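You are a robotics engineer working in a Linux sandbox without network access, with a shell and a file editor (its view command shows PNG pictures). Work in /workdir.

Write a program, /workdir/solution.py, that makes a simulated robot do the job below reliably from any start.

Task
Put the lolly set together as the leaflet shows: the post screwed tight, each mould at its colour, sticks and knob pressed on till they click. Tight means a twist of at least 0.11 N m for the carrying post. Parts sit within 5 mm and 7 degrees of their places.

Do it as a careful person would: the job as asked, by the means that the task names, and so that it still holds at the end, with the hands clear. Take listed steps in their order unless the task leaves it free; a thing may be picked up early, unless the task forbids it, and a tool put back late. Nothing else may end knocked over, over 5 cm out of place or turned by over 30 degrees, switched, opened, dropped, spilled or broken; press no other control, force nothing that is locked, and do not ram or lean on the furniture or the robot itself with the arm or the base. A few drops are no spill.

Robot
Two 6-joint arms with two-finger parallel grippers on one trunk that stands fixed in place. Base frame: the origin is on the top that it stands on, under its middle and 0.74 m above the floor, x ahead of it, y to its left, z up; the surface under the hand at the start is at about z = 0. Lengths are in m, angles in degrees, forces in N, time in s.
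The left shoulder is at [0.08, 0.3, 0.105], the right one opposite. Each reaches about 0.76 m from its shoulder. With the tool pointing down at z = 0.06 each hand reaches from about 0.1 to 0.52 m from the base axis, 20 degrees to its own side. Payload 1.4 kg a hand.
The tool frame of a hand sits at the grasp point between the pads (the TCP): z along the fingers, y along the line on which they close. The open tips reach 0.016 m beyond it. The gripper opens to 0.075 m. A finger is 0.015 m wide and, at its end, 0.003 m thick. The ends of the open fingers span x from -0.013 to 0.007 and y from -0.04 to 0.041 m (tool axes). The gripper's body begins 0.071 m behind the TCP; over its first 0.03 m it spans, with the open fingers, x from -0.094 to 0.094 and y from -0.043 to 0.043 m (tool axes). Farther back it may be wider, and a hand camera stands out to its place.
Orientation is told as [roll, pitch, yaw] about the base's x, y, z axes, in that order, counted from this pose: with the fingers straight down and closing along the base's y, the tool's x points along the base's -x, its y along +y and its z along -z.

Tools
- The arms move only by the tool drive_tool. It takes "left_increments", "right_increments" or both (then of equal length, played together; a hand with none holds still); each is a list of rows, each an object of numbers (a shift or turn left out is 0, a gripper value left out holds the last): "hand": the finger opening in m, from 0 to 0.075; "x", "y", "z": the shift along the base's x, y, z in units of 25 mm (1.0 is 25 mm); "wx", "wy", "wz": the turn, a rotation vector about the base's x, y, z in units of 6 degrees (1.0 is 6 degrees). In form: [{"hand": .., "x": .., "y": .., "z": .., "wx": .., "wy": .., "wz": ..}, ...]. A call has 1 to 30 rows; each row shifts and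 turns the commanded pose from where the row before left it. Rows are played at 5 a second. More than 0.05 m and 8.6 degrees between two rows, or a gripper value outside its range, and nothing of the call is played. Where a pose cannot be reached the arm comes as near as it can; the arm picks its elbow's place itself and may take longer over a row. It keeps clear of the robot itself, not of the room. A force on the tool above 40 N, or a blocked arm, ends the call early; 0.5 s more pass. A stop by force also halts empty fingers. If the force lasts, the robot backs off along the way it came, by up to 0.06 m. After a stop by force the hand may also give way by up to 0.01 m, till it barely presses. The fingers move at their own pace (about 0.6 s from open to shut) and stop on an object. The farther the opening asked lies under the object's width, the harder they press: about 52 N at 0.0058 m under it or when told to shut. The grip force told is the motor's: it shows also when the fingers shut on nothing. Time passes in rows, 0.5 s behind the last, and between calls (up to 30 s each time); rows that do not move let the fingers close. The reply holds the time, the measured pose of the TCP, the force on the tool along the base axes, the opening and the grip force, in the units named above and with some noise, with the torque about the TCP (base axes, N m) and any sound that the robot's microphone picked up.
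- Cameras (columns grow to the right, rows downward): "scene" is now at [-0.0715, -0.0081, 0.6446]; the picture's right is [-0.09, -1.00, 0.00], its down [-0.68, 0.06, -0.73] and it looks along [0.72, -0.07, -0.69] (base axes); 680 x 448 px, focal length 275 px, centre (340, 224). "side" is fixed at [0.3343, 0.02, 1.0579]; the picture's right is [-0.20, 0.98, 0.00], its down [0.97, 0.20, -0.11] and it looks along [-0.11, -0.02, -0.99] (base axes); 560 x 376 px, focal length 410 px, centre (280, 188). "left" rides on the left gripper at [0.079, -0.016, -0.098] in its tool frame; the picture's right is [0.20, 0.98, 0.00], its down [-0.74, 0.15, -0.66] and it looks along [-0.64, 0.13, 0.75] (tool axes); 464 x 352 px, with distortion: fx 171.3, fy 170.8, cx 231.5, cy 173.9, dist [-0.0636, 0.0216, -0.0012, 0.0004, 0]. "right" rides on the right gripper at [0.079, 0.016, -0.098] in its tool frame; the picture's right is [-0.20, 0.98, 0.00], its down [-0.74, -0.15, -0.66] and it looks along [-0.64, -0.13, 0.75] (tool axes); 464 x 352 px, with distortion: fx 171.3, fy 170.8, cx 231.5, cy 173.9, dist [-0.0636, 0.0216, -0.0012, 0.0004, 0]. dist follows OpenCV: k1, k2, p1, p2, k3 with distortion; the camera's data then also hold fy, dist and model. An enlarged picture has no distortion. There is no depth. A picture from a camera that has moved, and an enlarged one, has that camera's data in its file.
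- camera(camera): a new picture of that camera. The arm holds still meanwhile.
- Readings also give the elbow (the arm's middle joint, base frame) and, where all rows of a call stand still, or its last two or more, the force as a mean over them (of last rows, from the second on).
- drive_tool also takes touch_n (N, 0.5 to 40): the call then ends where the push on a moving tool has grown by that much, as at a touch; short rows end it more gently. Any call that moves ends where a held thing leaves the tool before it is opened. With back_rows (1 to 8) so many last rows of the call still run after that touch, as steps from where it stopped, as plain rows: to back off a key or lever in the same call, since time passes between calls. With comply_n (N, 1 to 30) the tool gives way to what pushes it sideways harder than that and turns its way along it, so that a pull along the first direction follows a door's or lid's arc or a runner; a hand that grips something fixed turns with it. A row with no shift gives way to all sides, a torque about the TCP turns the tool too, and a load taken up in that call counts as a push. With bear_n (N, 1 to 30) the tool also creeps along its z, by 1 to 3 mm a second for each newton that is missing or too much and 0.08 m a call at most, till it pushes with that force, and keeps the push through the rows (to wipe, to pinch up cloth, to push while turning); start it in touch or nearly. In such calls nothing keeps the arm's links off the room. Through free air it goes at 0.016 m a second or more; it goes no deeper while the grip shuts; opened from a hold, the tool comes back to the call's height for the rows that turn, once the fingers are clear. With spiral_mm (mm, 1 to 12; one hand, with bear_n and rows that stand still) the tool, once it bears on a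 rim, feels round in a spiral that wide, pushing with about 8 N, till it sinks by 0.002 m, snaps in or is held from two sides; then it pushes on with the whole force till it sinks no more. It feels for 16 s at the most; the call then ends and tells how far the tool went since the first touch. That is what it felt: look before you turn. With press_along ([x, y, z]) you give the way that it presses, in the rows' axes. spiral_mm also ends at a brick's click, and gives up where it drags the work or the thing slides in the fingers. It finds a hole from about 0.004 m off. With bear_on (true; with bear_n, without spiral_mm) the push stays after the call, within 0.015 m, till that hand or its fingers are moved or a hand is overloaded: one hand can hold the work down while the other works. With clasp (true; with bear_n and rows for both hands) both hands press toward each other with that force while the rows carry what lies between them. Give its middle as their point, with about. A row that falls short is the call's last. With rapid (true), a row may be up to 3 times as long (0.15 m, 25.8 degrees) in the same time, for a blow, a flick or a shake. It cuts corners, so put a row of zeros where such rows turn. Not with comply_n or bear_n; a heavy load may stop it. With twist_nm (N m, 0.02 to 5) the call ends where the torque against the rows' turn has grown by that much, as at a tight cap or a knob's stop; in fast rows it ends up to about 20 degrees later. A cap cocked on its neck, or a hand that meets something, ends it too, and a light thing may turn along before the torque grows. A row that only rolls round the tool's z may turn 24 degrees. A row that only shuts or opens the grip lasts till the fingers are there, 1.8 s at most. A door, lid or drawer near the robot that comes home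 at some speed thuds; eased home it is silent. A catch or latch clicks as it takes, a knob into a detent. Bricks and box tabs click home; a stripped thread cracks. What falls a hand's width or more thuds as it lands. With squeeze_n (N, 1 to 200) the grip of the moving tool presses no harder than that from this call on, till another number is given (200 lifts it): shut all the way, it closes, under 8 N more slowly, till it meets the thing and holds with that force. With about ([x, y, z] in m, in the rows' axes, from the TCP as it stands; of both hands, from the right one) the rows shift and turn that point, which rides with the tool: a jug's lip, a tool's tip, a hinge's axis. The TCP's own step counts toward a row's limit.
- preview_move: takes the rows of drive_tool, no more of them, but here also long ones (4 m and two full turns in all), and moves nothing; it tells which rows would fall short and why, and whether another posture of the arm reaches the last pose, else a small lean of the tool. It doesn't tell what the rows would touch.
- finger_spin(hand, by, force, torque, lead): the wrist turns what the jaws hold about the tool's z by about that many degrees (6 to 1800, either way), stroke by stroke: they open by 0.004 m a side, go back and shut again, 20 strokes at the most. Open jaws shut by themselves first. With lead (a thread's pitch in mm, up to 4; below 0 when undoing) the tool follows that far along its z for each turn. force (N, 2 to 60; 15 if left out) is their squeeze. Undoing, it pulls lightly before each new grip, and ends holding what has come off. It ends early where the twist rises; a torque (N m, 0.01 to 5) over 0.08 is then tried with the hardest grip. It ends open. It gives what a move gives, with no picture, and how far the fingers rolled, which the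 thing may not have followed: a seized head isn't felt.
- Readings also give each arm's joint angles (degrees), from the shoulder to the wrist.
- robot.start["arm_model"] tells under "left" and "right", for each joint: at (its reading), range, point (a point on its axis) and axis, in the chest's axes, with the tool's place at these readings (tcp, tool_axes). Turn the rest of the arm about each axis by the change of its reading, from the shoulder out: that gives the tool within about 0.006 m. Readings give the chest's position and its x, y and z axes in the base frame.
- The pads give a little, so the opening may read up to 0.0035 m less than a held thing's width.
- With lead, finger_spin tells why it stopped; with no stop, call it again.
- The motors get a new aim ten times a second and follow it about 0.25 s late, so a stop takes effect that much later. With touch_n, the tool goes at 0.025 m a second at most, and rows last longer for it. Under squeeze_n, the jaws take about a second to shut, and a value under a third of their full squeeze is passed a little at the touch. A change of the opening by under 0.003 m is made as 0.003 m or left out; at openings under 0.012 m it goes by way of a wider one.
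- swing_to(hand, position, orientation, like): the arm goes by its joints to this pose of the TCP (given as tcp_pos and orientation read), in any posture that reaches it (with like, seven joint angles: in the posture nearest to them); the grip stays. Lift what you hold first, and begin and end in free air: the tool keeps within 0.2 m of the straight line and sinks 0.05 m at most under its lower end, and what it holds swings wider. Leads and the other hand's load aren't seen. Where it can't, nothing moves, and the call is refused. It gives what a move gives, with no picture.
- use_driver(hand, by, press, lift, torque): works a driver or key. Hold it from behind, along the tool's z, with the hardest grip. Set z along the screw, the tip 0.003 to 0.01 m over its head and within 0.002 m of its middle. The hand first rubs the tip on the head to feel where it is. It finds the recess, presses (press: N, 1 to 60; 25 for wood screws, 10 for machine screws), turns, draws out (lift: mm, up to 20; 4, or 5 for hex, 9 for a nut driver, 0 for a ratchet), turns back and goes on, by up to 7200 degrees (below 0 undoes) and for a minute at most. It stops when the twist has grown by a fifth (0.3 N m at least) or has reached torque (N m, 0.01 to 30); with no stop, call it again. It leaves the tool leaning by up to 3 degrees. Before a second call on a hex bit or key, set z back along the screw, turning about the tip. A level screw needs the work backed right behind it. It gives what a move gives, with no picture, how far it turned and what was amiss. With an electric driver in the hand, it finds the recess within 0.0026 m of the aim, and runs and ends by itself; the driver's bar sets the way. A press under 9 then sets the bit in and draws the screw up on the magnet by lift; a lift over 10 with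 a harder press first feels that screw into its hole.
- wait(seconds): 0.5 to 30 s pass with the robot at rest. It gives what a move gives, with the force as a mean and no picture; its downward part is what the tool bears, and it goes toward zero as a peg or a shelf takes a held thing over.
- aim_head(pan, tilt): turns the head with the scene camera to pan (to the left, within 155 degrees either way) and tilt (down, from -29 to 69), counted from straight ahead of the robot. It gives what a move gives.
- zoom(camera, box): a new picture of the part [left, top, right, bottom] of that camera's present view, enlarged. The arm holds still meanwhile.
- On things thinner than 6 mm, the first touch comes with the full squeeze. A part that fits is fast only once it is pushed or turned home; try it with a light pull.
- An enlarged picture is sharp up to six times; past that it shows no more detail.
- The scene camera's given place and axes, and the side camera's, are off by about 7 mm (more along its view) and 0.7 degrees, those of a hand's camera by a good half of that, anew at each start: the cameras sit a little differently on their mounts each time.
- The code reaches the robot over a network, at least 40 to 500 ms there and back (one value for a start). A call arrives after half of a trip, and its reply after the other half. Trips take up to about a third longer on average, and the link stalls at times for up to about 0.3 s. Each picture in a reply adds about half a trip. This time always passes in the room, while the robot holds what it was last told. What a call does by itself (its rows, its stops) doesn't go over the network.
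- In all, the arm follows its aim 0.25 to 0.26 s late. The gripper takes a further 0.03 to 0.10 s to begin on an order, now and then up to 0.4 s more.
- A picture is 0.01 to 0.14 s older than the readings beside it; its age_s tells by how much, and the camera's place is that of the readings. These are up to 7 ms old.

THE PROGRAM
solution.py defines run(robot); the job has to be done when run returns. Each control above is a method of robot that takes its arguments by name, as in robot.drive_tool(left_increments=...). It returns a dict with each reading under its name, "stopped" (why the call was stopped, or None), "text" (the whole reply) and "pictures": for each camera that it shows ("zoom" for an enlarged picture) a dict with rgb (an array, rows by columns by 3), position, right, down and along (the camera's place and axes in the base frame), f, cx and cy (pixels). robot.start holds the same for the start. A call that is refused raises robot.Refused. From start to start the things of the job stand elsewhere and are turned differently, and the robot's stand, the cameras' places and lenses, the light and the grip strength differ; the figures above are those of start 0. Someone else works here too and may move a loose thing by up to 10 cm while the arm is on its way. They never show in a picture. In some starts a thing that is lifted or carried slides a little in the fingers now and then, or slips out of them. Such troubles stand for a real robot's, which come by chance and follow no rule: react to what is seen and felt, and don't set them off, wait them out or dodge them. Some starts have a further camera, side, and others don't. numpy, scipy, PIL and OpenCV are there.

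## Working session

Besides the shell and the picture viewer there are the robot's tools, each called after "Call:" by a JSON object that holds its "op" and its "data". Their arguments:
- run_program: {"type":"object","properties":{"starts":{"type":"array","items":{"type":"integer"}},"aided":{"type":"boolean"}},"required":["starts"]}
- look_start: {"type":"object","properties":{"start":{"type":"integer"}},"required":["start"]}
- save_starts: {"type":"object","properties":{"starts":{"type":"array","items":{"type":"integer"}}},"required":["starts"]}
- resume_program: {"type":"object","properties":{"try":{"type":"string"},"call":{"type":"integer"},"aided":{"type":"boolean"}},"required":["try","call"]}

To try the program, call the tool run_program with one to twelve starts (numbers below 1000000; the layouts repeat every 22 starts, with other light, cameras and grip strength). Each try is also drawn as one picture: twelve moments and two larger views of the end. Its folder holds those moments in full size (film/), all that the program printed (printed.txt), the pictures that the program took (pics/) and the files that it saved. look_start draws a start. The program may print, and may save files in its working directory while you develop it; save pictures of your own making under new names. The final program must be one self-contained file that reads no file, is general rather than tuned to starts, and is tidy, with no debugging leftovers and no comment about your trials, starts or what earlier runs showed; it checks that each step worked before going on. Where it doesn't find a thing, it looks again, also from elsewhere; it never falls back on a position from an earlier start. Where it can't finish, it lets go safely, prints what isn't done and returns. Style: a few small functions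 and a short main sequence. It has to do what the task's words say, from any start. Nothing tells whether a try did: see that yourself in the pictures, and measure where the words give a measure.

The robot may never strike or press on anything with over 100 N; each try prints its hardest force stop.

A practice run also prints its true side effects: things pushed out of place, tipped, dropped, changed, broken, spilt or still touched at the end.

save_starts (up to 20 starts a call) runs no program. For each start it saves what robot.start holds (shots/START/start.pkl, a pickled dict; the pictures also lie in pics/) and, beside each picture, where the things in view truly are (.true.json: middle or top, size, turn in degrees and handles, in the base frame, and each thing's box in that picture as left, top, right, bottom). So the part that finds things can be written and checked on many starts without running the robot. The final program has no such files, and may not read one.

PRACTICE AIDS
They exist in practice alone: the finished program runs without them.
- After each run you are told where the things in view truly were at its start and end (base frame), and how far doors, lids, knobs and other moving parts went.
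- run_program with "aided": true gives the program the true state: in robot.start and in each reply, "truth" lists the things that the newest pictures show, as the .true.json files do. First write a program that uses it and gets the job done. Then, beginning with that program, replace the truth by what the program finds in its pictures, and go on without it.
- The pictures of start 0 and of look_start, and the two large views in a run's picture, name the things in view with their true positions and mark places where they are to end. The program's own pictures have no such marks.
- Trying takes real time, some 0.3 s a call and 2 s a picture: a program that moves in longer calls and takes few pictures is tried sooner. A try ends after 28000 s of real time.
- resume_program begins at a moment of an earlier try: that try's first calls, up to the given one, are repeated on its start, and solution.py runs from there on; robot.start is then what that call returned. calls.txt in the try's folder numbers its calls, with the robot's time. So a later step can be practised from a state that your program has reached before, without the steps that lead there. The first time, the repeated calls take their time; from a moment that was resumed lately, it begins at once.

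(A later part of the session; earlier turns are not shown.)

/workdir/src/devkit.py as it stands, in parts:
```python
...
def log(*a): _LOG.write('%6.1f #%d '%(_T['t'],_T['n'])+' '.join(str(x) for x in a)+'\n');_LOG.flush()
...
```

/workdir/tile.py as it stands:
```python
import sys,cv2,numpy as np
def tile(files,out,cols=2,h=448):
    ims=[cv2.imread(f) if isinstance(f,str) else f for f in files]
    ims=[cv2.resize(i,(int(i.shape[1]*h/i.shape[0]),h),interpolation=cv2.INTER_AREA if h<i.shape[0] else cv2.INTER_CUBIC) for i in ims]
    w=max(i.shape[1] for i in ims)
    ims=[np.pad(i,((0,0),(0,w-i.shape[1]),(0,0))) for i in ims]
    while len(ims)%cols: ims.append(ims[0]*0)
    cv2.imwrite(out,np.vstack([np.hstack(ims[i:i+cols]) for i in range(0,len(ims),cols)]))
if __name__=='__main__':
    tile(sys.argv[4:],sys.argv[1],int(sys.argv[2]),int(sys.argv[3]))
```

Call:
{"op": "run_program", "data": {"starts": [0,2,3,4,5,7,10,12], "aided": true}}

```text
start 0: the program ran to its end; ended at 1042 s after 520 calls; force stops 0; side effects: ls drainer on the floor; ls mould red on the floor; ls mould orange on the floor; ls mould yellow on the floor; ls mould green on the floor; ls mould blue on the floor; picture: runs/020_start0/film.png
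truly, at the start (base frame, m): lolly stand middle [0.37, 0.03, 0.023], turned 174.0 degrees; red lolly mould middle [0.395, 0.245, 0.049], turned -90.0 degrees; orange lolly mould middle [0.315, 0.17, 0.049], turned -90.0 degrees; yellow lolly mould middle [0.394, 0.319, 0.049], turned -90.0 degrees; green lolly mould middle [0.315, 0.244, 0.049], turned -90.0 degrees; blue lolly mould middle [0.395, 0.171, 0.049], turned -90.0 degrees; purple lolly mould middle [0.314, 0.318, 0.049], turned -90.0 degrees; carrying post middle [0.435, -0.34, 0.072], turned -95.0 degrees; ball knob middle [0.442, -0.25, 0.056], turned -94.0 degrees; red lolly stick middle [0.271, -0.357, 0.056], turned -94.0 degrees; orange lolly stick middle [0.351, -0.363, 0.056], turned -94.0 degrees; yellow lolly stick middle [0.295, -0.126, 0.02], turned 118.0 degrees; green lolly stick middle [0.356, -0.289, 0.056], turned -94.0 degrees; blue lolly stick middle [0.276, -0.283, 0.056], turned -94.0 degrees; purple lolly stick middle [0.362, -0.215, 0.056], turned -94.0 degrees; tall drainer middle [0.361, -0.289, 0.032], turned -94.0 degrees
truly, at the end (base frame, m): lolly stand middle [0.239, 0.44, 0.029], turned -122.0 degrees; red lolly mould middle [0.179, 0.878, -0.728], turned 123.0 degrees; orange lolly mould middle [0.078, 1.128, -0.728], turned -141.0 degrees; yellow lolly mould middle [0.374, 1.179, -0.728], turned -144.0 degrees; green lolly mould middle [-0.185, 0.935, -0.718], turned -124.0 degrees; blue lolly mould middle [0.255, 0.876, -0.728], turned 6.0 degrees; purple lolly mould middle [0.52, 0.875, -0.728], turned -82.0 degrees; carrying post middle [0.244, 0.437, 0.107], turned 18.0 degrees; ball knob middle [0.25, 0.434, 0.187], turned 17.0 degrees; red lolly stick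 middle [0.271, -0.357, 0.056], turned -94.0 degrees; orange lolly stick middle [0.35, -0.362, 0.056], turned -94.0 degrees; yellow lolly stick middle [0.295, -0.126, 0.02], turned 118.0 degrees; green lolly stick middle [0.356, -0.289, 0.056], turned -94.0 degrees; blue lolly stick middle [0.276, -0.283, 0.056], turned -94.0 degrees; purple lolly stick middle [0.361, -0.215, 0.056], turned -94.0 degrees; coffee beans jar middle [0.4, -0.54, 0.22], turned 90.0 degrees
truly, parts that move: nutcracker lever turns from 0 (shut) to 87 (open) degrees: -0 at the start, -0 to -0 on the way, -0 at the end
Looking again, because the left arm was held up: stopped in row 8 (left hand): the arm was blocked; the commanded pose is now the measured one
Looking again, because the left arm was held up: stopped in row 8 (left hand): the arm was blocked; the commanded pose is now the measured one
Looking again, because the stand is nowhere to be seen
Looking again, because the stand is nowhere to be seen
Looking again, because the stand is nowhere to be seen
Looking again, because the stand is nowhere to be seen
Looking again, because the stand is nowhere to be seen
too many troubles

start 2: the program ran to its end; ended at 1025 s after 481 calls; force stops 0; side effects: ls mould yellow is still touched; picture: runs/020_start2/film.png
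truly, at the start (base frame, m): lolly stand middle [0.315, -0.048, 0.023], turned 2.0 degrees; red lolly mould middle [0.389, 0.264, 0.049], turned -91.0 degrees; orange lolly mould middle [0.309, 0.191, 0.049], turned -91.0 degrees; yellow lolly mould middle [0.39, 0.338, 0.049], turned -91.0 degrees; green lolly mould middle [0.309, 0.265, 0.049], turned -91.0 degrees; blue lolly mould middle [0.388, 0.19, 0.049], turned -91.0 degrees; purple lolly mould middle [0.31, 0.339, 0.049], turned -91.0 degrees; carrying post middle [0.44, -0.318, 0.072], turned -95.0 degrees; ball knob middle [0.448, -0.23, 0.056], turned -96.0 degrees; red lolly stick middle [0.273, -0.33, 0.056], turned -96.0 degrees; orange lolly stick middle [0.353, -0.339, 0.056], turned -96.0 degrees; yellow lolly stick middle [0.29, -0.183, 0.056], turned -97.0 degrees; green lolly stick middle [0.361, -0.265, 0.056], turned -96.0 degrees; blue lolly stick middle [0.281, -0.257, 0.056], turned -97.0 degrees; purple lolly stick middle [0.369, -0.192, 0.056], turned -97.0 degrees; tall drainer middle [0.366, -0.266, 0.032], turned -96.0 degrees
truly, at the end (base frame, m): lolly stand middle [0.314, -0.048, 0.023], turned -1.0 degrees; red lolly mould middle [0.389, 0.264, 0.049], turned -91.0 degrees; orange lolly mould middle [0.308, 0.191, 0.049], turned -91.0 degrees; yellow lolly mould middle [0.389, -0.01, 0.077], turned 179.0 degrees; green lolly mould middle [0.309, 0.265, 0.049], turned -91.0 degrees; blue lolly mould middle [0.388, 0.19, 0.049], turned -91.0 degrees; purple lolly mould middle [0.31, 0.339, 0.049], turned -91.0 degrees; carrying post middle [0.314, -0.048, 0.102], turned -88.0 degrees; ball knob middle [0.314, -0.048, 0.182], turned 19.0 degrees; red lolly stick middle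 [0.272, -0.33, 0.056], turned -97.0 degrees; orange lolly stick middle [0.352, -0.339, 0.056], turned -96.0 degrees; yellow lolly stick middle [0.29, -0.183, 0.056], turned -97.0 degrees; green lolly stick middle [0.36, -0.265, 0.056], turned -97.0 degrees; blue lolly stick middle [0.281, -0.256, 0.056], turned -97.0 degrees; purple lolly stick middle [0.369, -0.192, 0.056], turned -97.0 degrees; coffee beans jar middle [0.4, -0.54, 0.22], turned 90.0 degrees
Looking again, because a pose is out of the left arm's reach
Looking again, because the knob does not go into its seat
Looking again, because the knob does not go into its seat
Looking again, because the knob does not go into its seat
Looking again, because the knob does not go into its seat
Looking again, because the yellow mould does not go into its seat
Looking again, because the yellow mould does not go into its seat
too many troubles

start 3: the program ran to its end; ended at 1396 s after 642 calls; force stops 6, the hardest at 48 N; side effects: none; picture: runs/020_start3/film.png
truly, at the start (base frame, m): lolly stand middle [0.366, 0.015, 0.023], turned 177.0 degrees; red lolly mould middle [0.392, 0.265, 0.049], turned -94.0 degrees; orange lolly mould middle [0.308, 0.197, 0.049], turned -94.0 degrees; yellow lolly mould middle [0.397, 0.339, 0.049], turned -94.0 degrees; green lolly mould middle [0.312, 0.27, 0.049], turned -94.0 degrees; blue lolly mould middle [0.387, 0.191, 0.049], turned -94.0 degrees; purple lolly mould middle [0.317, 0.344, 0.049], turned -94.0 degrees; carrying post middle [0.45, -0.304, 0.072], turned -88.0 degrees; ball knob middle [0.447, -0.214, 0.056], turned -88.0 degrees; red lolly stick middle [0.246, -0.398, 0.02], turned -11.0 degrees; orange lolly stick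 middle [0.368, -0.335, 0.056], turned -88.0 degrees; yellow lolly stick middle [0.283, -0.19, 0.056], turned -88.0 degrees; green lolly stick middle [0.365, -0.261, 0.056], turned -88.0 degrees; blue lolly stick middle [0.285, -0.264, 0.056], turned -88.0 degrees; purple lolly stick middle [0.363, -0.187, 0.056], turned -88.0 degrees; tall drainer middle [0.37, -0.261, 0.032], turned -88.0 degrees
truly, at the end (base frame, m): lolly stand middle [0.23, 0.069, 0.023], turned 161.0 degrees; red lolly mould middle [0.284, 0.008, 0.05], turned -19.0 degrees; orange lolly mould middle [0.217, 0.032, 0.05], turned -19.0 degrees; yellow lolly mould middle [0.149, 0.054, 0.05], turned -19.0 degrees; green lolly mould middle [0.311, 0.271, 0.049], turned -94.0 degrees; blue lolly mould middle [0.386, 0.191, 0.049], turned -94.0 degrees; purple lolly mould middle [0.316, 0.344, 0.049], turned -94.0 degrees; carrying post middle [0.23, 0.069, 0.102], turned -59.0 degrees; ball knob middle [0.23, 0.069, 0.182], turned -65.0 degrees; red lolly stick middle [0.246, -0.398, 0.02], turned -11.0 degrees; orange lolly stick middle [0.218, 0.032, 0.085], turned -19.0 degrees; yellow lolly stick middle [0.15, 0.054, 0.086], turned -18.0 degrees; green lolly stick middle [0.365, -0.262, 0.056], turned -88.0 degrees; blue lolly stick middle [0.285, -0.264, 0.056], turned -88.0 degrees; purple lolly stick middle [0.362, -0.188, 0.056], turned -88.0 degrees; coffee beans jar middle [0.4, -0.54, 0.22], turned 90.0 degrees
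truly, parts that move: nutcracker lever turns from 0 (shut) to 87 (open) degrees: -0 at the start, -0 to -0 on the way, -0 at the end
Looking again, because the post does not go into its seat
Looking again, because the right arm was held up: stopped in row 30 (right hand): the force on the tool passed its limit at 46 N (the readings are from after the stop); the commanded pose is now the measured one
Looking again, because the right arm was held up: stopped in row 7 (right hand): the force on the tool passed its limit at 40 N (the readings are from after the stop); the commanded pose is now the measured one
Looking again, because the right arm was held up: stopped in row 14 (right hand): the force on the tool passed its limit at 47 N (the readings are from after the stop); the commanded pose is now the measured one
Looking again, because the right arm was held up: stopped in row 14 (right hand): the force on the tool passed its limit at 47 N (the readings are from after the stop); the commanded pose is now the measured one
Looking again, because the right arm was held up: stopped in row 14 (right hand): the force on the tool passed its limit at 46 N (the readings are from after the stop); the commanded pose is now the measured one
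Looking again, because the right arm was held up: stopped in row 14 (right hand): the force on the tool passed its limit at 48 N (the readings are from after the stop); the commanded pose is now the measured one
too many troubles

start 4: the program ran to its end; ended at 2494 s after 1137 calls; force stops 0; side effects: ls stick green is still touched; picture: runs/020_start4/film.png
truly, at the start (base frame, m): lolly stand middle [0.382, 0.003, 0.023], turned -159.0 degrees; red lolly mould middle [0.402, 0.243, 0.049], turned -88.0 degrees; orange lolly mould middle [0.325, 0.166, 0.049], turned -88.0 degrees; yellow lolly mould middle [0.399, 0.317, 0.049], turned -88.0 degrees; green lolly mould middle [0.322, 0.24, 0.049], turned -88.0 degrees; blue lolly mould middle [0.405, 0.169, 0.049], turned -88.0 degrees; purple lolly mould middle [0.276, 0.263, 0.044], turned -87.0 degrees; carrying post middle [0.414, -0.334, 0.072], turned -104.0 degrees; ball knob middle [0.436, -0.247, 0.056], turned -104.0 degrees; red lolly stick middle [0.249, -0.323, 0.056], turned -104.0 degrees; orange lolly stick middle [0.326, -0.342, 0.056], turned -104.0 degrees; yellow lolly stick middle [0.284, -0.179, 0.056], turned -104.0 degrees; green lolly stick middle [0.344, -0.271, 0.056], turned -104.0 degrees; blue lolly stick middle [0.267, -0.251, 0.056], turned -104.0 degrees; purple lolly stick middle [0.362, -0.199, 0.056], turned -104.0 degrees; tall drainer middle [0.349, -0.272, 0.032], turned -104.0 degrees
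truly, at the end (base frame, m): lolly stand middle [0.27, 0.037, 0.023], turned -38.0 degrees; red lolly mould middle [0.238, 0.112, 0.05], turned 142.0 degrees; orange lolly mould middle [0.294, 0.068, 0.05], turned 142.0 degrees; yellow lolly mould middle [0.351, 0.024, 0.05], turned 142.0 degrees; green lolly mould middle [0.188, 0.05, 0.05], turned -38.0 degrees; blue lolly mould middle [0.246, 0.006, 0.05], turned -38.0 degrees; purple lolly mould middle [0.303, -0.039, 0.05], turned -38.0 degrees; carrying post middle [0.27, 0.037, 0.102], turned 52.0 degrees; ball knob middle [0.27, 0.037, 0.182], turned 44.0 degrees; red lolly stick middle [0.237, 0.113, 0.086], turned 141.0 degrees; orange lolly stick middle [0.294, 0.068, 0.086], turned 142.0 degrees; yellow lolly stick middle [0.351, 0.024, 0.086], turned 142.0 degrees; green lolly stick middle [0.283, -0.456, 0.215], turned -124.0 degrees; blue lolly stick middle [0.245, 0.006, 0.086], turned -38.0 degrees; purple lolly stick middle [0.303, -0.039, 0.086], turned -38.0 degrees; coffee beans jar middle [0.4, -0.54, 0.22], turned 90.0 degrees
truly, parts that move: nutcracker lever turns from 0 (shut) to 87 (open) degrees: -0 at the start, -0 to -0 on the way, -0 at the end
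Looking again, because the stand has moved
Looking again, because the stand has moved
Looking again, because the post is nowhere to be seen
Looking again, because the post is nowhere to be seen
Looking again, because the post is nowhere to be seen
Looking again, because the post is nowhere to be seen
Looking again, because the stand is nowhere to be seen
too many troubles

start 5: the program ran to its end; ended at 1018 s after 481 calls; force stops 0; side effects: ls mould yellow is still touched; picture: runs/020_start5/film.png
truly, at the start (base frame, m): lolly stand middle [0.326, -0.056, 0.023], turned 4.0 degrees; red lolly mould middle [0.346, 0.169, 0.049], turned -92.0 degrees; orange lolly mould middle [0.263, 0.097, 0.049], turned -92.0 degrees; yellow lolly mould middle [0.348, 0.243, 0.049], turned -92.0 degrees; green lolly mould middle [0.266, 0.171, 0.049], turned -92.0 degrees; blue lolly mould middle [0.343, 0.095, 0.049], turned -92.0 degrees; purple lolly mould middle [0.268, 0.245, 0.049], turned -92.0 degrees; carrying post middle [0.398, -0.36, 0.072], turned -90.0 degrees; ball knob middle [0.398, -0.27, 0.056], turned -90.0 degrees; red lolly stick middle [0.149, -0.414, 0.02], turned -118.0 degrees; orange lolly stick middle [0.315, -0.389, 0.056], turned -90.0 degrees; yellow lolly stick middle [0.235, -0.241, 0.056], turned -90.0 degrees; green lolly stick middle [0.315, -0.315, 0.056], turned -90.0 degrees; blue lolly stick middle [0.235, -0.315, 0.056], turned -90.0 degrees; purple lolly stick middle [0.315, -0.241, 0.056], turned -90.0 degrees; tall drainer middle [0.32, -0.315, 0.032], turned -90.0 degrees
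truly, at the end (base frame, m): lolly stand middle [0.326, -0.057, 0.023], turned 0.0 degrees; red lolly mould middle [0.345, 0.169, 0.049], turned -92.0 degrees; orange lolly mould middle [0.263, 0.097, 0.049], turned -92.0 degrees; yellow lolly mould middle [0.405, -0.028, 0.079], turned -179.0 degrees; green lolly mould middle [0.265, 0.171, 0.049], turned -92.0 degrees; blue lolly mould middle [0.343, 0.095, 0.049], turned -92.0 degrees; purple lolly mould middle [0.267, 0.245, 0.049], turned -92.0 degrees; carrying post middle [0.326, -0.057, 0.102], turned -87.0 degrees; ball knob middle [0.326, -0.057, 0.182], turned -45.0 degrees; red lolly stick middle [0.149, -0.414, 0.02], turned -118.0 degrees; orange lolly stick middle [0.315, -0.389, 0.056], turned -90.0 degrees; yellow lolly stick middle [0.235, -0.241, 0.056], turned -90.0 degrees; green lolly stick middle [0.315, -0.315, 0.056], turned -90.0 degrees; blue lolly stick middle [0.235, -0.315, 0.056], turned -90.0 degrees; purple lolly stick middle [0.315, -0.241, 0.056], turned -90.0 degrees; coffee beans jar middle [0.35, -0.59, 0.22], turned 90.0 degrees
Looking again, because the yellow mould does not go into its seat
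Looking again, because the yellow mould does not go into its seat
Looking again, because the yellow mould does not go into its seat
Looking again, because the yellow mould does not go into its seat
Looking again, because the yellow mould does not go into its seat
Looking again, because the yellow mould does not go into its seat
Looking again, because the yellow mould does not go into its seat
too many troubles

start 7: the program ran to its end; ended at 2041 s after 906 calls; force stops 0; side effects: none; picture: runs/020_start7/film.png
truly, at the start (base frame, m): lolly stand middle [0.311, -0.021, 0.023], turned -175.0 degrees; red lolly mould middle [0.388, 0.226, 0.049], turned -80.0 degrees; orange lolly mould middle [0.322, 0.139, 0.049], turned -80.0 degrees; yellow lolly mould middle [0.374, 0.299, 0.049], turned -80.0 degrees; green lolly mould middle [0.309, 0.212, 0.049], turned -80.0 degrees; blue lolly mould middle [0.401, 0.153, 0.049], turned -80.0 degrees; purple lolly mould middle [0.275, 0.37, 0.044], turned -52.0 degrees; carrying post middle [0.426, -0.329, 0.072], turned -99.0 degrees; ball knob middle [0.44, -0.24, 0.056], turned -99.0 degrees; red lolly stick middle [0.261, -0.334, 0.056], turned -99.0 degrees; orange lolly stick middle [0.34, -0.346, 0.056], turned -99.0 degrees; yellow lolly stick middle [0.283, -0.187, 0.056], turned -99.0 degrees; green lolly stick middle [0.351, -0.272, 0.056], turned -99.0 degrees; blue lolly stick middle [0.272, -0.261, 0.056], turned -99.0 degrees; purple lolly stick middle [0.362, -0.199, 0.056], turned -99.0 degrees; tall drainer middle [0.356, -0.273, 0.032], turned -99.0 degrees
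truly, at the end (base frame, m): lolly stand middle [0.287, 0.019, 0.023], turned -45.0 degrees; red lolly mould middle [0.263, 0.098, 0.05], turned 135.0 degrees; orange lolly mould middle [0.315, 0.047, 0.05], turned 135.0 degrees; yellow lolly mould middle [0.366, -0.003, 0.05], turned 135.0 degrees; green lolly mould middle [0.208, 0.042, 0.05], turned -45.0 degrees; blue lolly mould middle [0.259, -0.009, 0.05], turned -45.0 degrees; purple lolly mould middle [0.31, -0.06, 0.05], turned -45.0 degrees; carrying post middle [0.287, 0.019, 0.102], turned 48.0 degrees; ball knob middle [0.287, 0.019, 0.182], turned 12.0 degrees; red lolly stick middle [0.263, 0.098, 0.086], turned 136.0 degrees; orange lolly stick middle [0.314, 0.047, 0.086], turned 134.0 degrees; yellow lolly stick middle [0.367, -0.004, 0.086], turned 135.0 degrees; green lolly stick middle [0.208, 0.042, 0.086], turned -45.0 degrees; blue lolly stick middle [0.259, -0.009, 0.086], turned -46.0 degrees; purple lolly stick middle [0.31, -0.06, 0.086], turned -45.0 degrees; coffee beans jar middle [0.4, -0.54, 0.22], turned 90.0 degrees
Looking again, because the stand has moved
Looking again, because the stand has moved
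The lolly set is put together.

start 10: the program ran to its end; ended at 1310 s after 580 calls; force stops 6, the hardest at 58 N; side effects: none; picture: runs/020_start10/film.png
truly, at the start (base frame, m): lolly stand middle [0.391, 0.044, 0.023], turned 180.0 degrees; red lolly mould middle [0.398, 0.26, 0.049], turned -84.0 degrees; orange lolly mould middle [0.325, 0.178, 0.049], turned -84.0 degrees; yellow lolly mould middle [0.39, 0.333, 0.049], turned -84.0 degrees; green lolly mould middle [0.318, 0.252, 0.049], turned -84.0 degrees; blue lolly mould middle [0.405, 0.186, 0.049], turned -84.0 degrees; purple lolly mould middle [0.311, 0.325, 0.049], turned -84.0 degrees; carrying post middle [0.434, -0.341, 0.072], turned -95.0 degrees; ball knob middle [0.443, -0.253, 0.056], turned -95.0 degrees; red lolly stick middle [0.269, -0.356, 0.056], turned -95.0 degrees; orange lolly stick middle [0.349, -0.364, 0.056], turned -95.0 degrees; yellow lolly stick middle [0.283, -0.209, 0.056], turned -95.0 degrees; green lolly stick middle [0.356, -0.29, 0.056], turned -95.0 degrees; blue lolly stick middle [0.276, -0.283, 0.056], turned -95.0 degrees; purple lolly stick middle [0.363, -0.216, 0.056], turned -95.0 degrees; tall drainer middle [0.361, -0.29, 0.032], turned -95.0 degrees
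truly, at the end (base frame, m): lolly stand middle [0.27, 0.025, 0.023], turned 151.0 degrees; red lolly mould middle [0.314, -0.044, 0.05], turned -30.0 degrees; orange lolly mould middle [0.251, -0.01, 0.05], turned -29.0 degrees; yellow lolly mould middle [0.319, -0.439, 0.044], turned 89.0 degrees; green lolly mould middle [0.318, 0.252, 0.049], turned -84.0 degrees; blue lolly mould middle [0.404, 0.186, 0.049], turned -84.0 degrees; purple lolly mould middle [0.31, 0.325, 0.049], turned -84.0 degrees; carrying post middle [0.27, 0.025, 0.102], turned -70.0 degrees; ball knob middle [0.27, 0.025, 0.182], turned -33.0 degrees; red lolly stick middle [0.269, -0.356, 0.056], turned -95.0 degrees; orange lolly stick middle [0.349, -0.364, 0.056], turned -95.0 degrees; yellow lolly stick middle [0.283, -0.21, 0.056], turned -96.0 degrees; green lolly stick middle [0.356, -0.29, 0.056], turned -95.0 degrees; blue lolly stick middle [0.276, -0.283, 0.056], turned -95.0 degrees; purple lolly stick middle [0.362, -0.216, 0.056], turned -95.0 degrees; coffee beans jar middle [0.378, -0.574, 0.22], turned 94.0 degrees
Looking again, because the yellow stick does not go into its seat
Looking again, because the right arm was held up: stopped in row 12 (right hand): the force on the tool passed its limit at 42 N (the readings are from after the stop); the commanded pose is now the measured one
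Looking again, because the right arm was held up: stopped in row 2 (right hand): the force on the tool passed its limit at 53 N (the readings are from after the stop); the commanded pose is now the measured one
Looking again, because the right arm was held up: stopped in row 4 (right hand): the force on the tool passed its limit at 40 N (the readings are from after the stop); the commanded pose is now the measured one
Looking again, because the right arm was held up: stopped in row 2 (right hand): the force on the tool passed its limit at 54 N (the readings are from after the stop); the commanded pose is now the measured one
Looking again, because the right arm was held up: stopped in row 2 (right hand): the force on the tool passed its limit at 58 N (the readings are from after the stop); the commanded pose is now the measured one
Looking again, because the right arm was held up: stopped in row 2 (right hand): the force on the tool passed its limit at 48 N (the readings are from after the stop); the commanded pose is now the measured one
too many troubles

start 12: the program ran to its end; ended at 1016 s after 497 calls; force stops 0; side effects: ls mould yellow on the floor; ls knob is still touched; picture: runs/020_start12/film.png
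truly, at the start (base frame, m): lolly stand middle [0.393, -0.015, 0.023], turned 96.0 degrees; red lolly mould middle [0.4, 0.245, 0.049], turned -90.0 degrees; orange lolly mould middle [0.278, 0.208, 0.044], turned -91.0 degrees; yellow lolly mould middle [0.4, 0.319, 0.049], turned -90.0 degrees; green lolly mould middle [0.32, 0.245, 0.049], turned -90.0 degrees; blue lolly mould middle [0.4, 0.171, 0.049], turned -90.0 degrees; purple lolly mould middle [0.32, 0.319, 0.049], turned -90.0 degrees; carrying post middle [0.448, -0.31, 0.072], turned -90.0 degrees; ball knob middle [0.448, -0.22, 0.056], turned -90.0 degrees; red lolly stick middle [0.285, -0.339, 0.056], turned -90.0 degrees; orange lolly stick middle [0.365, -0.339, 0.056], turned -90.0 degrees; yellow lolly stick middle [0.196, -0.131, 0.02], turned -59.0 degrees; green lolly stick middle [0.365, -0.265, 0.056], turned -90.0 degrees; blue lolly stick middle [0.285, -0.265, 0.056], turned -90.0 degrees; purple lolly stick middle [0.365, -0.191, 0.056], turned -90.0 degrees; tall drainer middle [0.37, -0.265, 0.032], turned -90.0 degrees
truly, at the end (base frame, m): lolly stand middle [0.259, 0.444, 0.042], turned -179.0 degrees; red lolly mould middle [0.399, 0.296, 0.035], turned -92.0 degrees; orange lolly mould middle [0.277, 0.207, 0.044], turned -90.0 degrees; yellow lolly mould middle [0.218, 0.511, -0.728], turned -5.0 degrees; green lolly mould middle [0.267, 0.261, 0.022], turned -117.0 degrees; blue lolly mould middle [0.383, 0.215, 0.035], turned -79.0 degrees; purple lolly mould middle [0.257, 0.322, 0.021], turned -97.0 degrees; carrying post middle [0.256, 0.443, 0.121], turned 53.0 degrees; ball knob middle [0.252, 0.442, 0.2], turned 20.0 degrees; red lolly stick middle [0.284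, -0.339, 0.056], turned -90.0 degrees; orange lolly stick middle [0.364, -0.339, 0.056], turned -90.0 degrees; yellow lolly stick middle [0.196, -0.131, 0.02], turned -59.0 degrees; green lolly stick middle [0.365, -0.265, 0.056], turned -90.0 degrees; blue lolly stick middle [0.285, -0.265, 0.056], turned -90.0 degrees; purple lolly stick middle [0.365, -0.191, 0.056], turned -90.0 degrees; tall drainer middle [0.369, -0.265, 0.032], turned -90.0 degrees
Looking again, because the left arm was held up: stopped in row 8 (left hand): the arm was blocked; the commanded pose is now the measured one
Looking again, because the stand is nowhere to be seen
Looking again, because the stand is nowhere to be seen
Looking again, because the stand is nowhere to be seen
Looking again, because the stand is nowhere to be seen
Looking again, because the stand is nowhere to be seen
Looking again, because the stand is nowhere to be seen
too many troubles
```

```bash
cd /workdir; grep END runs/020*/log.txt; cat > lg.sh <<'EOF'
#!/bin/bash
# lg.sh run_start nth-trouble before after
f=runs/$1/log.txt; n=$(grep -n "TROUBLE" $f | sed -n "${2}p" | cut -d: -f1); sed -n "$((n-$3)),$((n+$4))p" $f | sed 's/  */ /g; s/\[ /[/g' | cut -c1-${5:-190}
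EOF
chmod +x lg.sh; ./lg.sh 020_start0 1 22 14; echo; ./lg.sh 020_start12 1 10 3
```

```text
runs/020_start0/log.txt:1041.1 #520 END real 1472s
runs/020_start10/log.txt:1309.9 #580 END real 1739s
runs/020_start12/log.txt:1014.0 #497 END real 1397s
runs/020_start2/log.txt:1025.0 #481 END real 1325s
runs/020_start3/log.txt:1395.8 #642 END real 1888s
runs/020_start4/log.txt:2492.1 #1137 END real 3532s
runs/020_start5/log.txt:1017.7 #481 END real 1458s
runs/020_start7/log.txt:2041.0 #906 END real 2850s
 586.3 #303 slid l z61 [-0.8 -1.1 -0.6 | -0.0 -0.0 -0.1] F[-2.8 2.7 -0.9] M[-0.03 0. -0.01] dq[0.11 -0.14 0.1 0.09 0.02 0.05] w49.9 push 0
 586.3 #304 fit hand1 knob pic 29 share 0.85 n 93/110 moved [-0.6 -0.2 -0.4 | -0.1 -0.0 -0.2] vs truth [12.1 13.6 1.1 | 0.2 0.4 -1.6]
 602.6 #310 slid l z100 [0.8 -0.2 0.2 | -0.0 -0.2 0.0] F[1.2 -1.1 0.7] M[0. 0.02 -0.01] dq[-0.01 -0.11 0.2 0.01 0.12 -0.13] w32.0 push 0
 613.9 #315 fit hand1 knob pic 30 share 0.94 n 81/86 moved [-0.7 1.6 -3.4 | -0.4 -0.2 -0.0] vs truth [13.7 13.2 1.5 | -0.9 -0.1 -1.4]
 613.9 #315 > DELIVER left:knob
 613.9 #316 > INSERT left:knob
 613.9 #316 route l 2 0.2s [-42. -9. 104. 26. -2. -7.]
 626.8 #321 fit hand1 knob pic 31 share 0.90 n 80/89 moved [0.5 -0.0 -0.6 | 0.2 -0.2 -0.0] vs truth [10.8 15.9 0.2 | 0.2 0.4 -136.6]
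 626.8 #322 fit hand5 post pic 32 share 0.74 n 73/99 moved [-0.2 0.1 0.0 | 0.0 -0.0 0.9] vs truth [9.4 16.3 -0.3 | 0.0 0.0 -140.8]
 626.8 #322 > LOWER left:knob (381.4 47.3 158.3 y167.2 t0.0) 0.0110
 629.3 #323 slid l z224 [0.3 -1.1 0.3 | -0.1 -0.2 -0.3] F[0.6 0.2 -0.4] M[0. 0.01 0. ] dq[0.01 0. -0.12 0.42 -0.23 -0.22] w32.0 push 0
 632.1 #324 slid l z207 [0.1 -1.1 0.9 | -0.3 -0.3 -0.1] F[0.3 -0.6 0.6] M[0. -0.01 -0.02] dq[0.1 0.11 -0.18 0.49 -0.01 0.05] w32.0 push 0
 646.6 #329 slid l z194 [1.8 0.2 4.7 | -0.7 -0.6 0.2] F[0.2 -0.3 1.7] M[0.05 0.02 -0.03] dq[-0.26 0.28 0.26 0.32 -0.13 0.03] w32.0 push 0
 649.0 #330 slid l z189 [3.2 -1.1 10.2 | -1.2 -1.2 0.1] F[-1.6 0.5 2.3] M[0.08 0.1 -0.01] dq[-0.27 0.41 0.84 0.43 -0.16 -0.02] w32.0 push 0
 651.2 #331 slid l z189 [0.8 0.7 1.1 | -0.3 -0.3 0.0] F[1.5 -0.1 3.2] M[0.03 0.02 -0.01] dq[-0.23 0.99 0.54 3.1 -0.19 -0. ] w32.0 push 2
 651.2 #331 < lower 0.0011 34.7s
 651.2 #331 > PRESS_HOME left:knob
 653.5 #332 slid l z190 [0.2 0.4 -0.5 | -0.0 0.1 0.0] F[-0.9 -0.4 2.8] M[-0.01 -0.05 0.02] dq[-0.11 1.13 1.25 4.28 -0.11 0.12] w32.0 push 4
 655.7 #333 slid l z190 [-0.6 0.7 -2.1 | 0.1 0.2 0.0] F[0.4 -1.1 7.4] M[0.05 0. 0.03] dq[-0.05 2.39 2.17 8.74 -0.04 0.24] w32.0 push 8
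 657.9 #334 slid l z190 [-3.0 0.7 -4.3 | 0.5 0.7 -0.3] F[0.6 -0.6 10.5] M[0. 0. 0.01] dq[0.14 3.54 3.37 12.53 -0.17 0.27] w32.0 push 12
 660.0 #335 slid l z190 [-3.2 1.6 -5.7 | 0.6 0.9 -0.3] F[0.8 -2. 14.7] M[0.05 0.06 0.03] dq[0.01 4.64 4.58 16.66 -0.32 0.37] w32.0 push 16
 662.7 #336 REPLY drive_tool stopped in row 8 (left hand): the arm was blocked; the commanded pose is now the measured one {}
 662.7 #336 TROUBLE in press_home the left arm was held up: stopped in row 8 (left hand): the arm was blocked; the commanded pose is now the measured one
 662.7 #336 > GET_BEARINGS 
 662.7 #336 > FREE_HAND left:knob
 669.2 #338 slid l z265 [-6.2 5.4 -14.1 | 1.9 2.2 -0.1] F[-1.2 1.7 -2.3] M[-0.03 -0.04 -0.01] dq[-0. 0.23 -1.53 -1.58 -0.13 0.01] w32.0 push 0
 669.2 #338 > FREE_HAND right:None
 669.2 #338 route l 1 0.0s [35. -45. 125. 40. 0. 0.]
 674.5 #341 fit locate 1.9s stand pic 33 share 1.00 n 494/495 moved [0.2 0.2 -0.1 | -0.0 0.0 0.1] vs truth [9.2 15.9 -0.0 | -0.0 -0.0 0.0]
 674.5 #343 fit still=True yellow mould pic 34 share 0.60 n 101/169 moved [1.0 0.9 0.1 | 0.1 0.2 -0.6] vs truth [10.1 16.9 0.1 | 0.0 0.1 -0.6]
 674.5 #343 fit still=True orange mould pic 35 share 0.60 n 120/200 moved [2.1 1.0 0.1 | 0.1 -0.4 -0.3] vs truth [4.5 14.0 9.1 | -0.7 -0.2 180.0]
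 674.5 #343 fit still=True red mould pic 36 share 0.57 n 95/168 moved [1.2 0.8 0.1 | 0.0 0.1 -0.6] vs truth [9.9 16.7 0.1 | -0.0 0.0 -0.5]
 674.5 #343 fit still=True blue mould pic 37 share 0.53 n 90/170 moved [-0.3 0.0 -0.1 | 0.2 0.0 0.4] vs truth [2.6 13.2 8.9 | 0.1 0.3 -169.3]
 674.5 #343 fit still=True green mould pic 38 share 0.62 n 105/168 moved [0.6 0.6 0.0 | 0.1 0.1 -0.1] vs truth [9.2 16.9 0.0 | 0.1 0.1 0.2]
 674.5 #343 seated 1 fast 1 errors [-0.18 0.5 -0.11 3.4 -2.6 3.26 0.04 0.05 0.37 -0.9 -0.08 -0.01 -5.06 -0.17 -0.41 -0.27 23.33 8.53 -2.83 0.01 -1.06] [0.2 -0.35 0.01 1.21 -0.3 1.39 0.05 0.0
 674.5 #343 > DELIVER left:knob
 674.5 #344 > INSERT left:knob

 684.6 #318 slid l z190 [1.7 -0.5 4.4 | -0.6 -0.5 0.0] F[2. -1.4 2.4] M[0.07 0.04 -0.02] dq[-0.18 0.18 0.33 0.25 -0.22 0.01] w32.2 push 0
 687.2 #319 slid l z185 [0.9 -0.3 5.1 | -0.7 -0.4 -0.1] F[1.1 -0.2 0. ] M[-0.03 0.02 0. ] dq[-0.17 0.32 0.34 0.09 -0.31 0.02] w32.2 push 0
 689.5 #320 slid l z185 [1.1 0.9 0.4 | -0.2 0.0 0.1] F[-1.5 1.1 1.7] M[-0.04 0.02 0.01] dq[-0.27 0.85 0.69 2.38 -0.46 -0.01] w32.2 push 2
 689.5 #320 < lower 0.0004 37.3s
 689.5 #320 > PRESS_HOME left:knob
 691.9 #321 slid l z185 [0.2 0.3 -0.3 | -0.0 0.2 0.1] F[0.4 -1.1 4.1] M[0.01 -0.03 0. ] dq[-0.09 1.22 1.28 3.46 -0.44 0.06] w32.2 push 4
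 694.2 #322 slid l z185 [-0.4 0.4 -1.4 | 0.2 0.3 -0.0] F[-0.4 0.3 6.7] M[0. -0.05 0. ] dq[-0.04 2.41 2.53 6.79 -0.78 -0.02] w32.2 push 8
 696.6 #323 slid l z185 [-1.2 1.2 -3.2 | 0.6 0.6 0.1] F[0.4 0. 10.9] M[0.03 0.02 -0.02] dq[0.01 3.6 3.73 9.98 -0.94 0.01] w32.2 push 12
 699.0 #324 slid l z185 [-1.6 2.0 -4.6 | 0.7 0.7 0.3] F[0.2 -1.3 15.2] M[0.03 -0.01 0.02] dq[0.04 5.04 4.47 13.79 -1.09 0.16] w32.2 push 16
 701.8 #325 REPLY drive_tool stopped in row 8 (left hand): the arm was blocked; the commanded pose is now the measured one {'heard': 'snap'}
 701.8 #325 TROUBLE in press_home the left arm was held up: stopped in row 8 (left hand): the arm was blocked; the commanded pose is now the measured one
 701.8 #325 > GET_BEARINGS 
 701.8 #325 > FREE_HAND left:knob
 708.5 #327 slid l z260 [-7.9 9.4 -24.3 | 4.0 3.7 0.1] F[-2. 2.1 -5.5] M[-0.04 -0.07 0. ] dq[-0.01 -0.64 -1.82 -2.99 0.42 -0.34] w32.0 push 0
```

```bash
cd /workdir && echo S2; ./lg.sh 020_start2 1 4 0; ./lg.sh 020_start2 2 13 0; grep -m1 "seated" runs/020_start2/log.txt | sed 's/  */ /g'; echo S5; ./lg.sh 020_start5 1 22 0;  grep -m1 "seated" runs/020_start5/log.txt | sed 's/  */ /g'
```

```text
S2
 555.0 #280 > TAKE knob left tilt50 w34 cost2.0
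 558.4 #281 route r 3 0.2s [-35. -45. 125. 40. 0. 0.]
 567.9 #284 route l 3 0.3s [-50. 63. 25. 41. 16. 7.]
 593.2 #292 fit hand1 knob pic 28 share 0.77 n 82/106 moved [1.7 -2.9 0.4 | 0.3 -0.1 1.2] vs truth [4.4 7.8 0.9 | 0.2 -0.3 96.3]
 593.2 #292 TROUBLE in take a pose is out of the left arm's reach
 643.2 #315 fit hand1 knob pic 32 share 0.96 n 78/81 moved [-0.4 0.5 0.6 | -1.2 -0.4 -0.0] vs truth [1.4 9.7 -0.1 | -0.4 0.3 96.2]
 643.2 #315 > DELIVER right:knob
 643.2 #316 > INSERT right:knob
 643.2 #316 route r 3 0.2s [46. -12. 101. 43. 3. 8.]
 656.9 #321 fit hand1 knob pic 33 share 0.95 n 78/82 moved [-0.3 -0.6 -0.1 | 0.8 -0.8 -0.0] vs truth [2.0 9.6 0.1 | 0.8 -0.6 -16.4]
 656.9 #322 fit hand1 post pic 34 share 0.88 n 105/119 moved [1.5 0.2 0.0 | -0.0 0.0 1.5] vs truth [3.2 9.8 -0.0 | 0.0 -0.0 86.3]
 656.9 #322 > LOWER right:knob (315.2 -39.3 158.6 y-2.7 t0.0) 0.0110
 659.6 #323 slid r z220 [-0.7 -0.2 -1.3 | -0.3 0.2 0.0] F[0.4 -0.1 0.4] M[-0.02 0. -0.03] dq[-0.09 -0.07 -0.08 -0.16 -0.07 -0.03] w32.6 push 0
 662.5 #324 slid r z203 [0.1 0.9 0.0 | 0.1 0.1 0.1] F[1.3 1.8 1.5] M[-0.04 0.04 0.01] dq[-0.01 -0.14 0.12 0.03 0.18 -0.01] w32.6 push 0
 674.8 #328 slid r z190 [0.9 0.7 4.5 | 0.8 -0.7 0.1] F[-0.9 -1.1 1. ] M[-0.03 0.02 -0.01] dq[0.1 0.47 0.14 0.41 0.18 0.11] w32.6 push 0
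 677.2 #329 slid r z185 [0.7 1.2 9.6 | 1.5 -1.2 0.0] F[-0.7 -1.3 3.2] M[-0.06 0.1 0.01] dq[0.05 1.05 0.35 0.54 0.14 -0.08] w32.6 push 0
 679.5 #330 slid r z185 [0.2 1.2 9.0 | 1.4 -1.2 0.0] F[-0.5 -1. 5.4] M[-0.08 0.09 0.01] dq[-0.08 1.68 1.01 2.62 0.05 -0.15] w32.6 push 2
 679.5 #330 < lower 0.0090 30.2s
 679.5 #330 TROUBLE in insert the knob does not go into its seat
 209.7 #109 seated 0 fast 0 errors
S5
 632.2 #319 > BEST_STATION [yellow mould orange mould red mould]
 632.2 #319 > TAKE yellow mould left tilt35 w46 cost1.3
 635.1 #320 route r 3 0.1s [-35. -45. 125. 40. 0. 0.]
 643.1 #323 route l 1 0.0s [-13. -14. 120. 43. -7. -10.]
 649.3 #326 fit hand1 yellow mould pic 34 share 0.89 n 147/166 moved [-0.5 -0.3 0.4 | 0.2 -0.1 0.1] vs truth [-5.1 -2.8 0.4 | 0.3 0.3 -179.9]
 651.8 #327 slid l z132 [-0.2 -0.0 -0.4 | 0.0 0.0 0.1] F[0.1 -0.4 -0.1] M[-0.03 0.02 0.01] dq[0.03 -0.01 -0.07 0.03 0.06 0.07] w62.1 push 0
 656.0 #328 slid l z82 [0.8 0.2 2.9 | -0.3 -0.5 -0.2] F[1.2 -0.7 0.3] M[-0.04 0.01 0. ] dq[-0.26 0.42 0.15 -0.02 -0.4 -0.24] w62.1 push 0
 656.0 #329 fit hand5 yellow mould pic 35 share 0.66 n 76/116 moved [0.1 1.1 0.0 | -0.1 0.1 0.1] vs truth [-4.9 -1.7 0.4 | -0.1 -0.1 173.2]
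 667.3 #333 slid l z133 [-1.8 0.5 -3.9 | 0.3 0.7 -0.0] F[-1.7 0.6 -1.8] M[0. 0. -0.03] dq[0.1 -0.21 -0.46 -0.04 0.21 -0.06] w45.6 push 0
 673.0 #336 fit hand14 yellow mould pic 36 share 0.65 n 112/172 moved [-1.2 -0.7 -0.3 | -0.5 1.3 0.1] vs truth [-6.2 -2.7 0.2 | 1.6 0.6 173.6]
 673.0 #336 > DELIVER left:yellow mould
 673.0 #337 > INSERT left:yellow mould
 673.0 #337 route l 4 0.1s [-36. 30. 67. 62. 28. 48.]
 686.2 #343 fit hand14 yellow mould pic 37 share 0.61 n 100/165 moved [-0.5 0.3 3.6 | 1.0 0.3 0.1] vs truth [-6.5 -2.0 3.2 | 0.6 -0.8 173.7]
 686.2 #344 fit hand1 stand pic 38 share 0.96 n 358/374 moved [-0.7 -0.8 -0.3 | -0.0 0.0 -0.0] vs truth [-6.0 -2.7 -0.2 | -0.0 0.0 -0.3]
 686.2 #344 > LOWER left:yellow mould (392.2 -20.2 5.8 y-0.3 t0.0) 0.0280
 689.2 #345 slid l z129 [0.2 0.1 -4.2 | 0.3 0.6 -0.0] F[2.1 -1.3 -0.8] M[0.02 -0.01 -0.04] dq[-0.06 -0.59 0.08 -0.11 -0.14 -0.03] w45.6 push 0
 692.0 #346 slid l z114 [-0.0 -0.2 -1.4 | 0.1 0.2 -0.1] F[0.3 0.1 -1.2] M[-0.03 -0.03 0. ] dq[-0.01 -0.27 0.13 -0.11 -0.1 -0.06] w45.6 push 0
 706.9 #351 slid l z101 [0.8 -1.9 9.0 | -1.0 -0.6 -0.0] F[1.2 0.2 3.4] M[0.04 0.09 0. ] dq[-0.04 0.67 0.6 -0.1 -0.44 0.17] w45.6 push 0
 710.6 #352 slid l z79 [4.2 -7.2 30.9 | -3.8 -2.4 -0.1] F[0.5 1.2 8. ] M[0.06 0.17 0.01] dq[-0.19 2.55 1.5 0.45 -1.57 0.59] w45.4 push 0
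 712.8 #353 slid l z79 [4.4 -6.7 30.4 | -3.7 -2.4 -0.1] F[-0.1 1.5 9.3] M[0.08 0.22 -0.03] dq[-0.23 3.33 2.06 1.26 -2.3 0.53] w45.4 push 2
 712.8 #353 < lower 0.0304 44.2s
 712.8 #353 TROUBLE in insert the yellow mould does not go into its seat
 199.7 #106 seated 0 fast 0 errors
```

```bash
cd /workdir && python tile.py /tmp/a.jpg 3 400 runs/020_start5/d034* runs/020_start5/d035* runs/020_start5/d036* runs/020_start5/d037* runs/020_start2/d033* runs/020_start2/d034*; for s in 2 5; do grep "yellow mould pic\|stand pic\|< lower" runs/020_start$s/log.txt | grep -v "still\|locate" | sed 's/  */ /g' | cut -c1-170 | tail -9; done
```

```text
 904.8 #430 fit hand1 yellow mould pic 48 share 0.95 n 167/175 moved [0.5 -0.9 1.7 | -0.4 -0.6 0.3] vs truth [1.2 9.9 1.8 | -0.4 -0.7 0.6]
 911.4 #433 fit hand1 yellow mould pic 49 share 0.90 n 128/142 moved [-0.1 -0.4 -0.2 | 0.1 0.2 -0.1] vs truth [1.1 9.4 1.6 | -0.3 -0.5 0.6]
 928.7 #440 fit hand14 yellow mould pic 50 share 0.74 n 111/151 moved [-0.1 -0.8 1.3 | -0.5 0.5 0.1] vs truth [1.0 8.8 2.1 | -0.8 0.5 0.5]
 942.6 #446 fit hand1 yellow mould pic 51 share 0.83 n 126/151 moved [0.2 0.0 0.0 | 0.1 -0.2 0.1] vs truth [-0.4 10.1 0.8 | 0.2 -0.7 -179.7]
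 942.6 #447 fit hand1 stand pic 52 share 0.97 n 116/119 moved [1.1 0.3 -0.1 | 0.0 -0.0 0.1] vs truth [2.1 10.1 -0.1 | 0.0 -0.0 0.3]
 969.1 #456 < lower 0.0261 44.1s
 998.5 #471 fit hand1 yellow mould pic 54 share 0.81 n 123/151 moved [0.2 0.0 0.2 | -0.1 -0.1 0.0] vs truth [-0.2 10.3 0.5 | 0.7 -0.4 -179.7]
 998.5 #472 fit hand1 stand pic 55 share 0.98 n 115/117 moved [0.4 0.0 0.0 | 0.0 -0.0 0.0] vs truth [2.0 10.1 0.0 | 0.0 -0.0 0.2]
1025.0 #481 < lower 0.0260 44.4s
 893.6 #430 fit hand14 yellow mould pic 69 share 0.62 n 103/165 moved [0.5 0.6 -0.2 | -0.3 -0.5 0.0] vs truth [-6.5 -0.4 2.4 | -1.2 0.6 174.5]
 893.6 #431 fit hand1 stand pic 70 share 0.95 n 360/378 moved [-0.3 -0.5 -0.3 | -0.0 0.0 0.0] vs truth [-5.8 -3.0 -0.3 | -0.0 0.0 -0.4]
 920.2 #440 < lower 0.0298 45.6s
 943.8 #451 fit hand14 yellow mould pic 77 share 0.62 n 103/165 moved [0.1 0.1 0.1 | -0.0 -0.1 0.1] vs truth [-5.4 -0.4 2.8 | -0.7 0.4 175.5]
 943.8 #452 fit hand1 stand pic 78 share 0.95 n 357/375 moved [0.6 0.1 -0.2 | -0.0 0.0 0.1] vs truth [-4.9 -2.4 -0.2 | -0.0 0.0 -0.3]
 967.6 #460 < lower 0.0297 41.7s
 991.2 #471 fit hand14 yellow mould pic 85 share 0.64 n 101/158 moved [-0.1 0.6 1.6 | 0.4 0.2 0.1] vs truth [-5.6 -1.9 1.9 | -0.1 -0.4 178.7]
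 991.2 #472 fit hand1 stand pic 86 share 0.95 n 358/375 moved [-0.2 -0.6 -0.2 | -0.0 0.0 0.0] vs truth [-5.6 -3.2 -0.2 | -0.0 0.0 -0.4]
1017.7 #481 < lower 0.0299 46.7s
```

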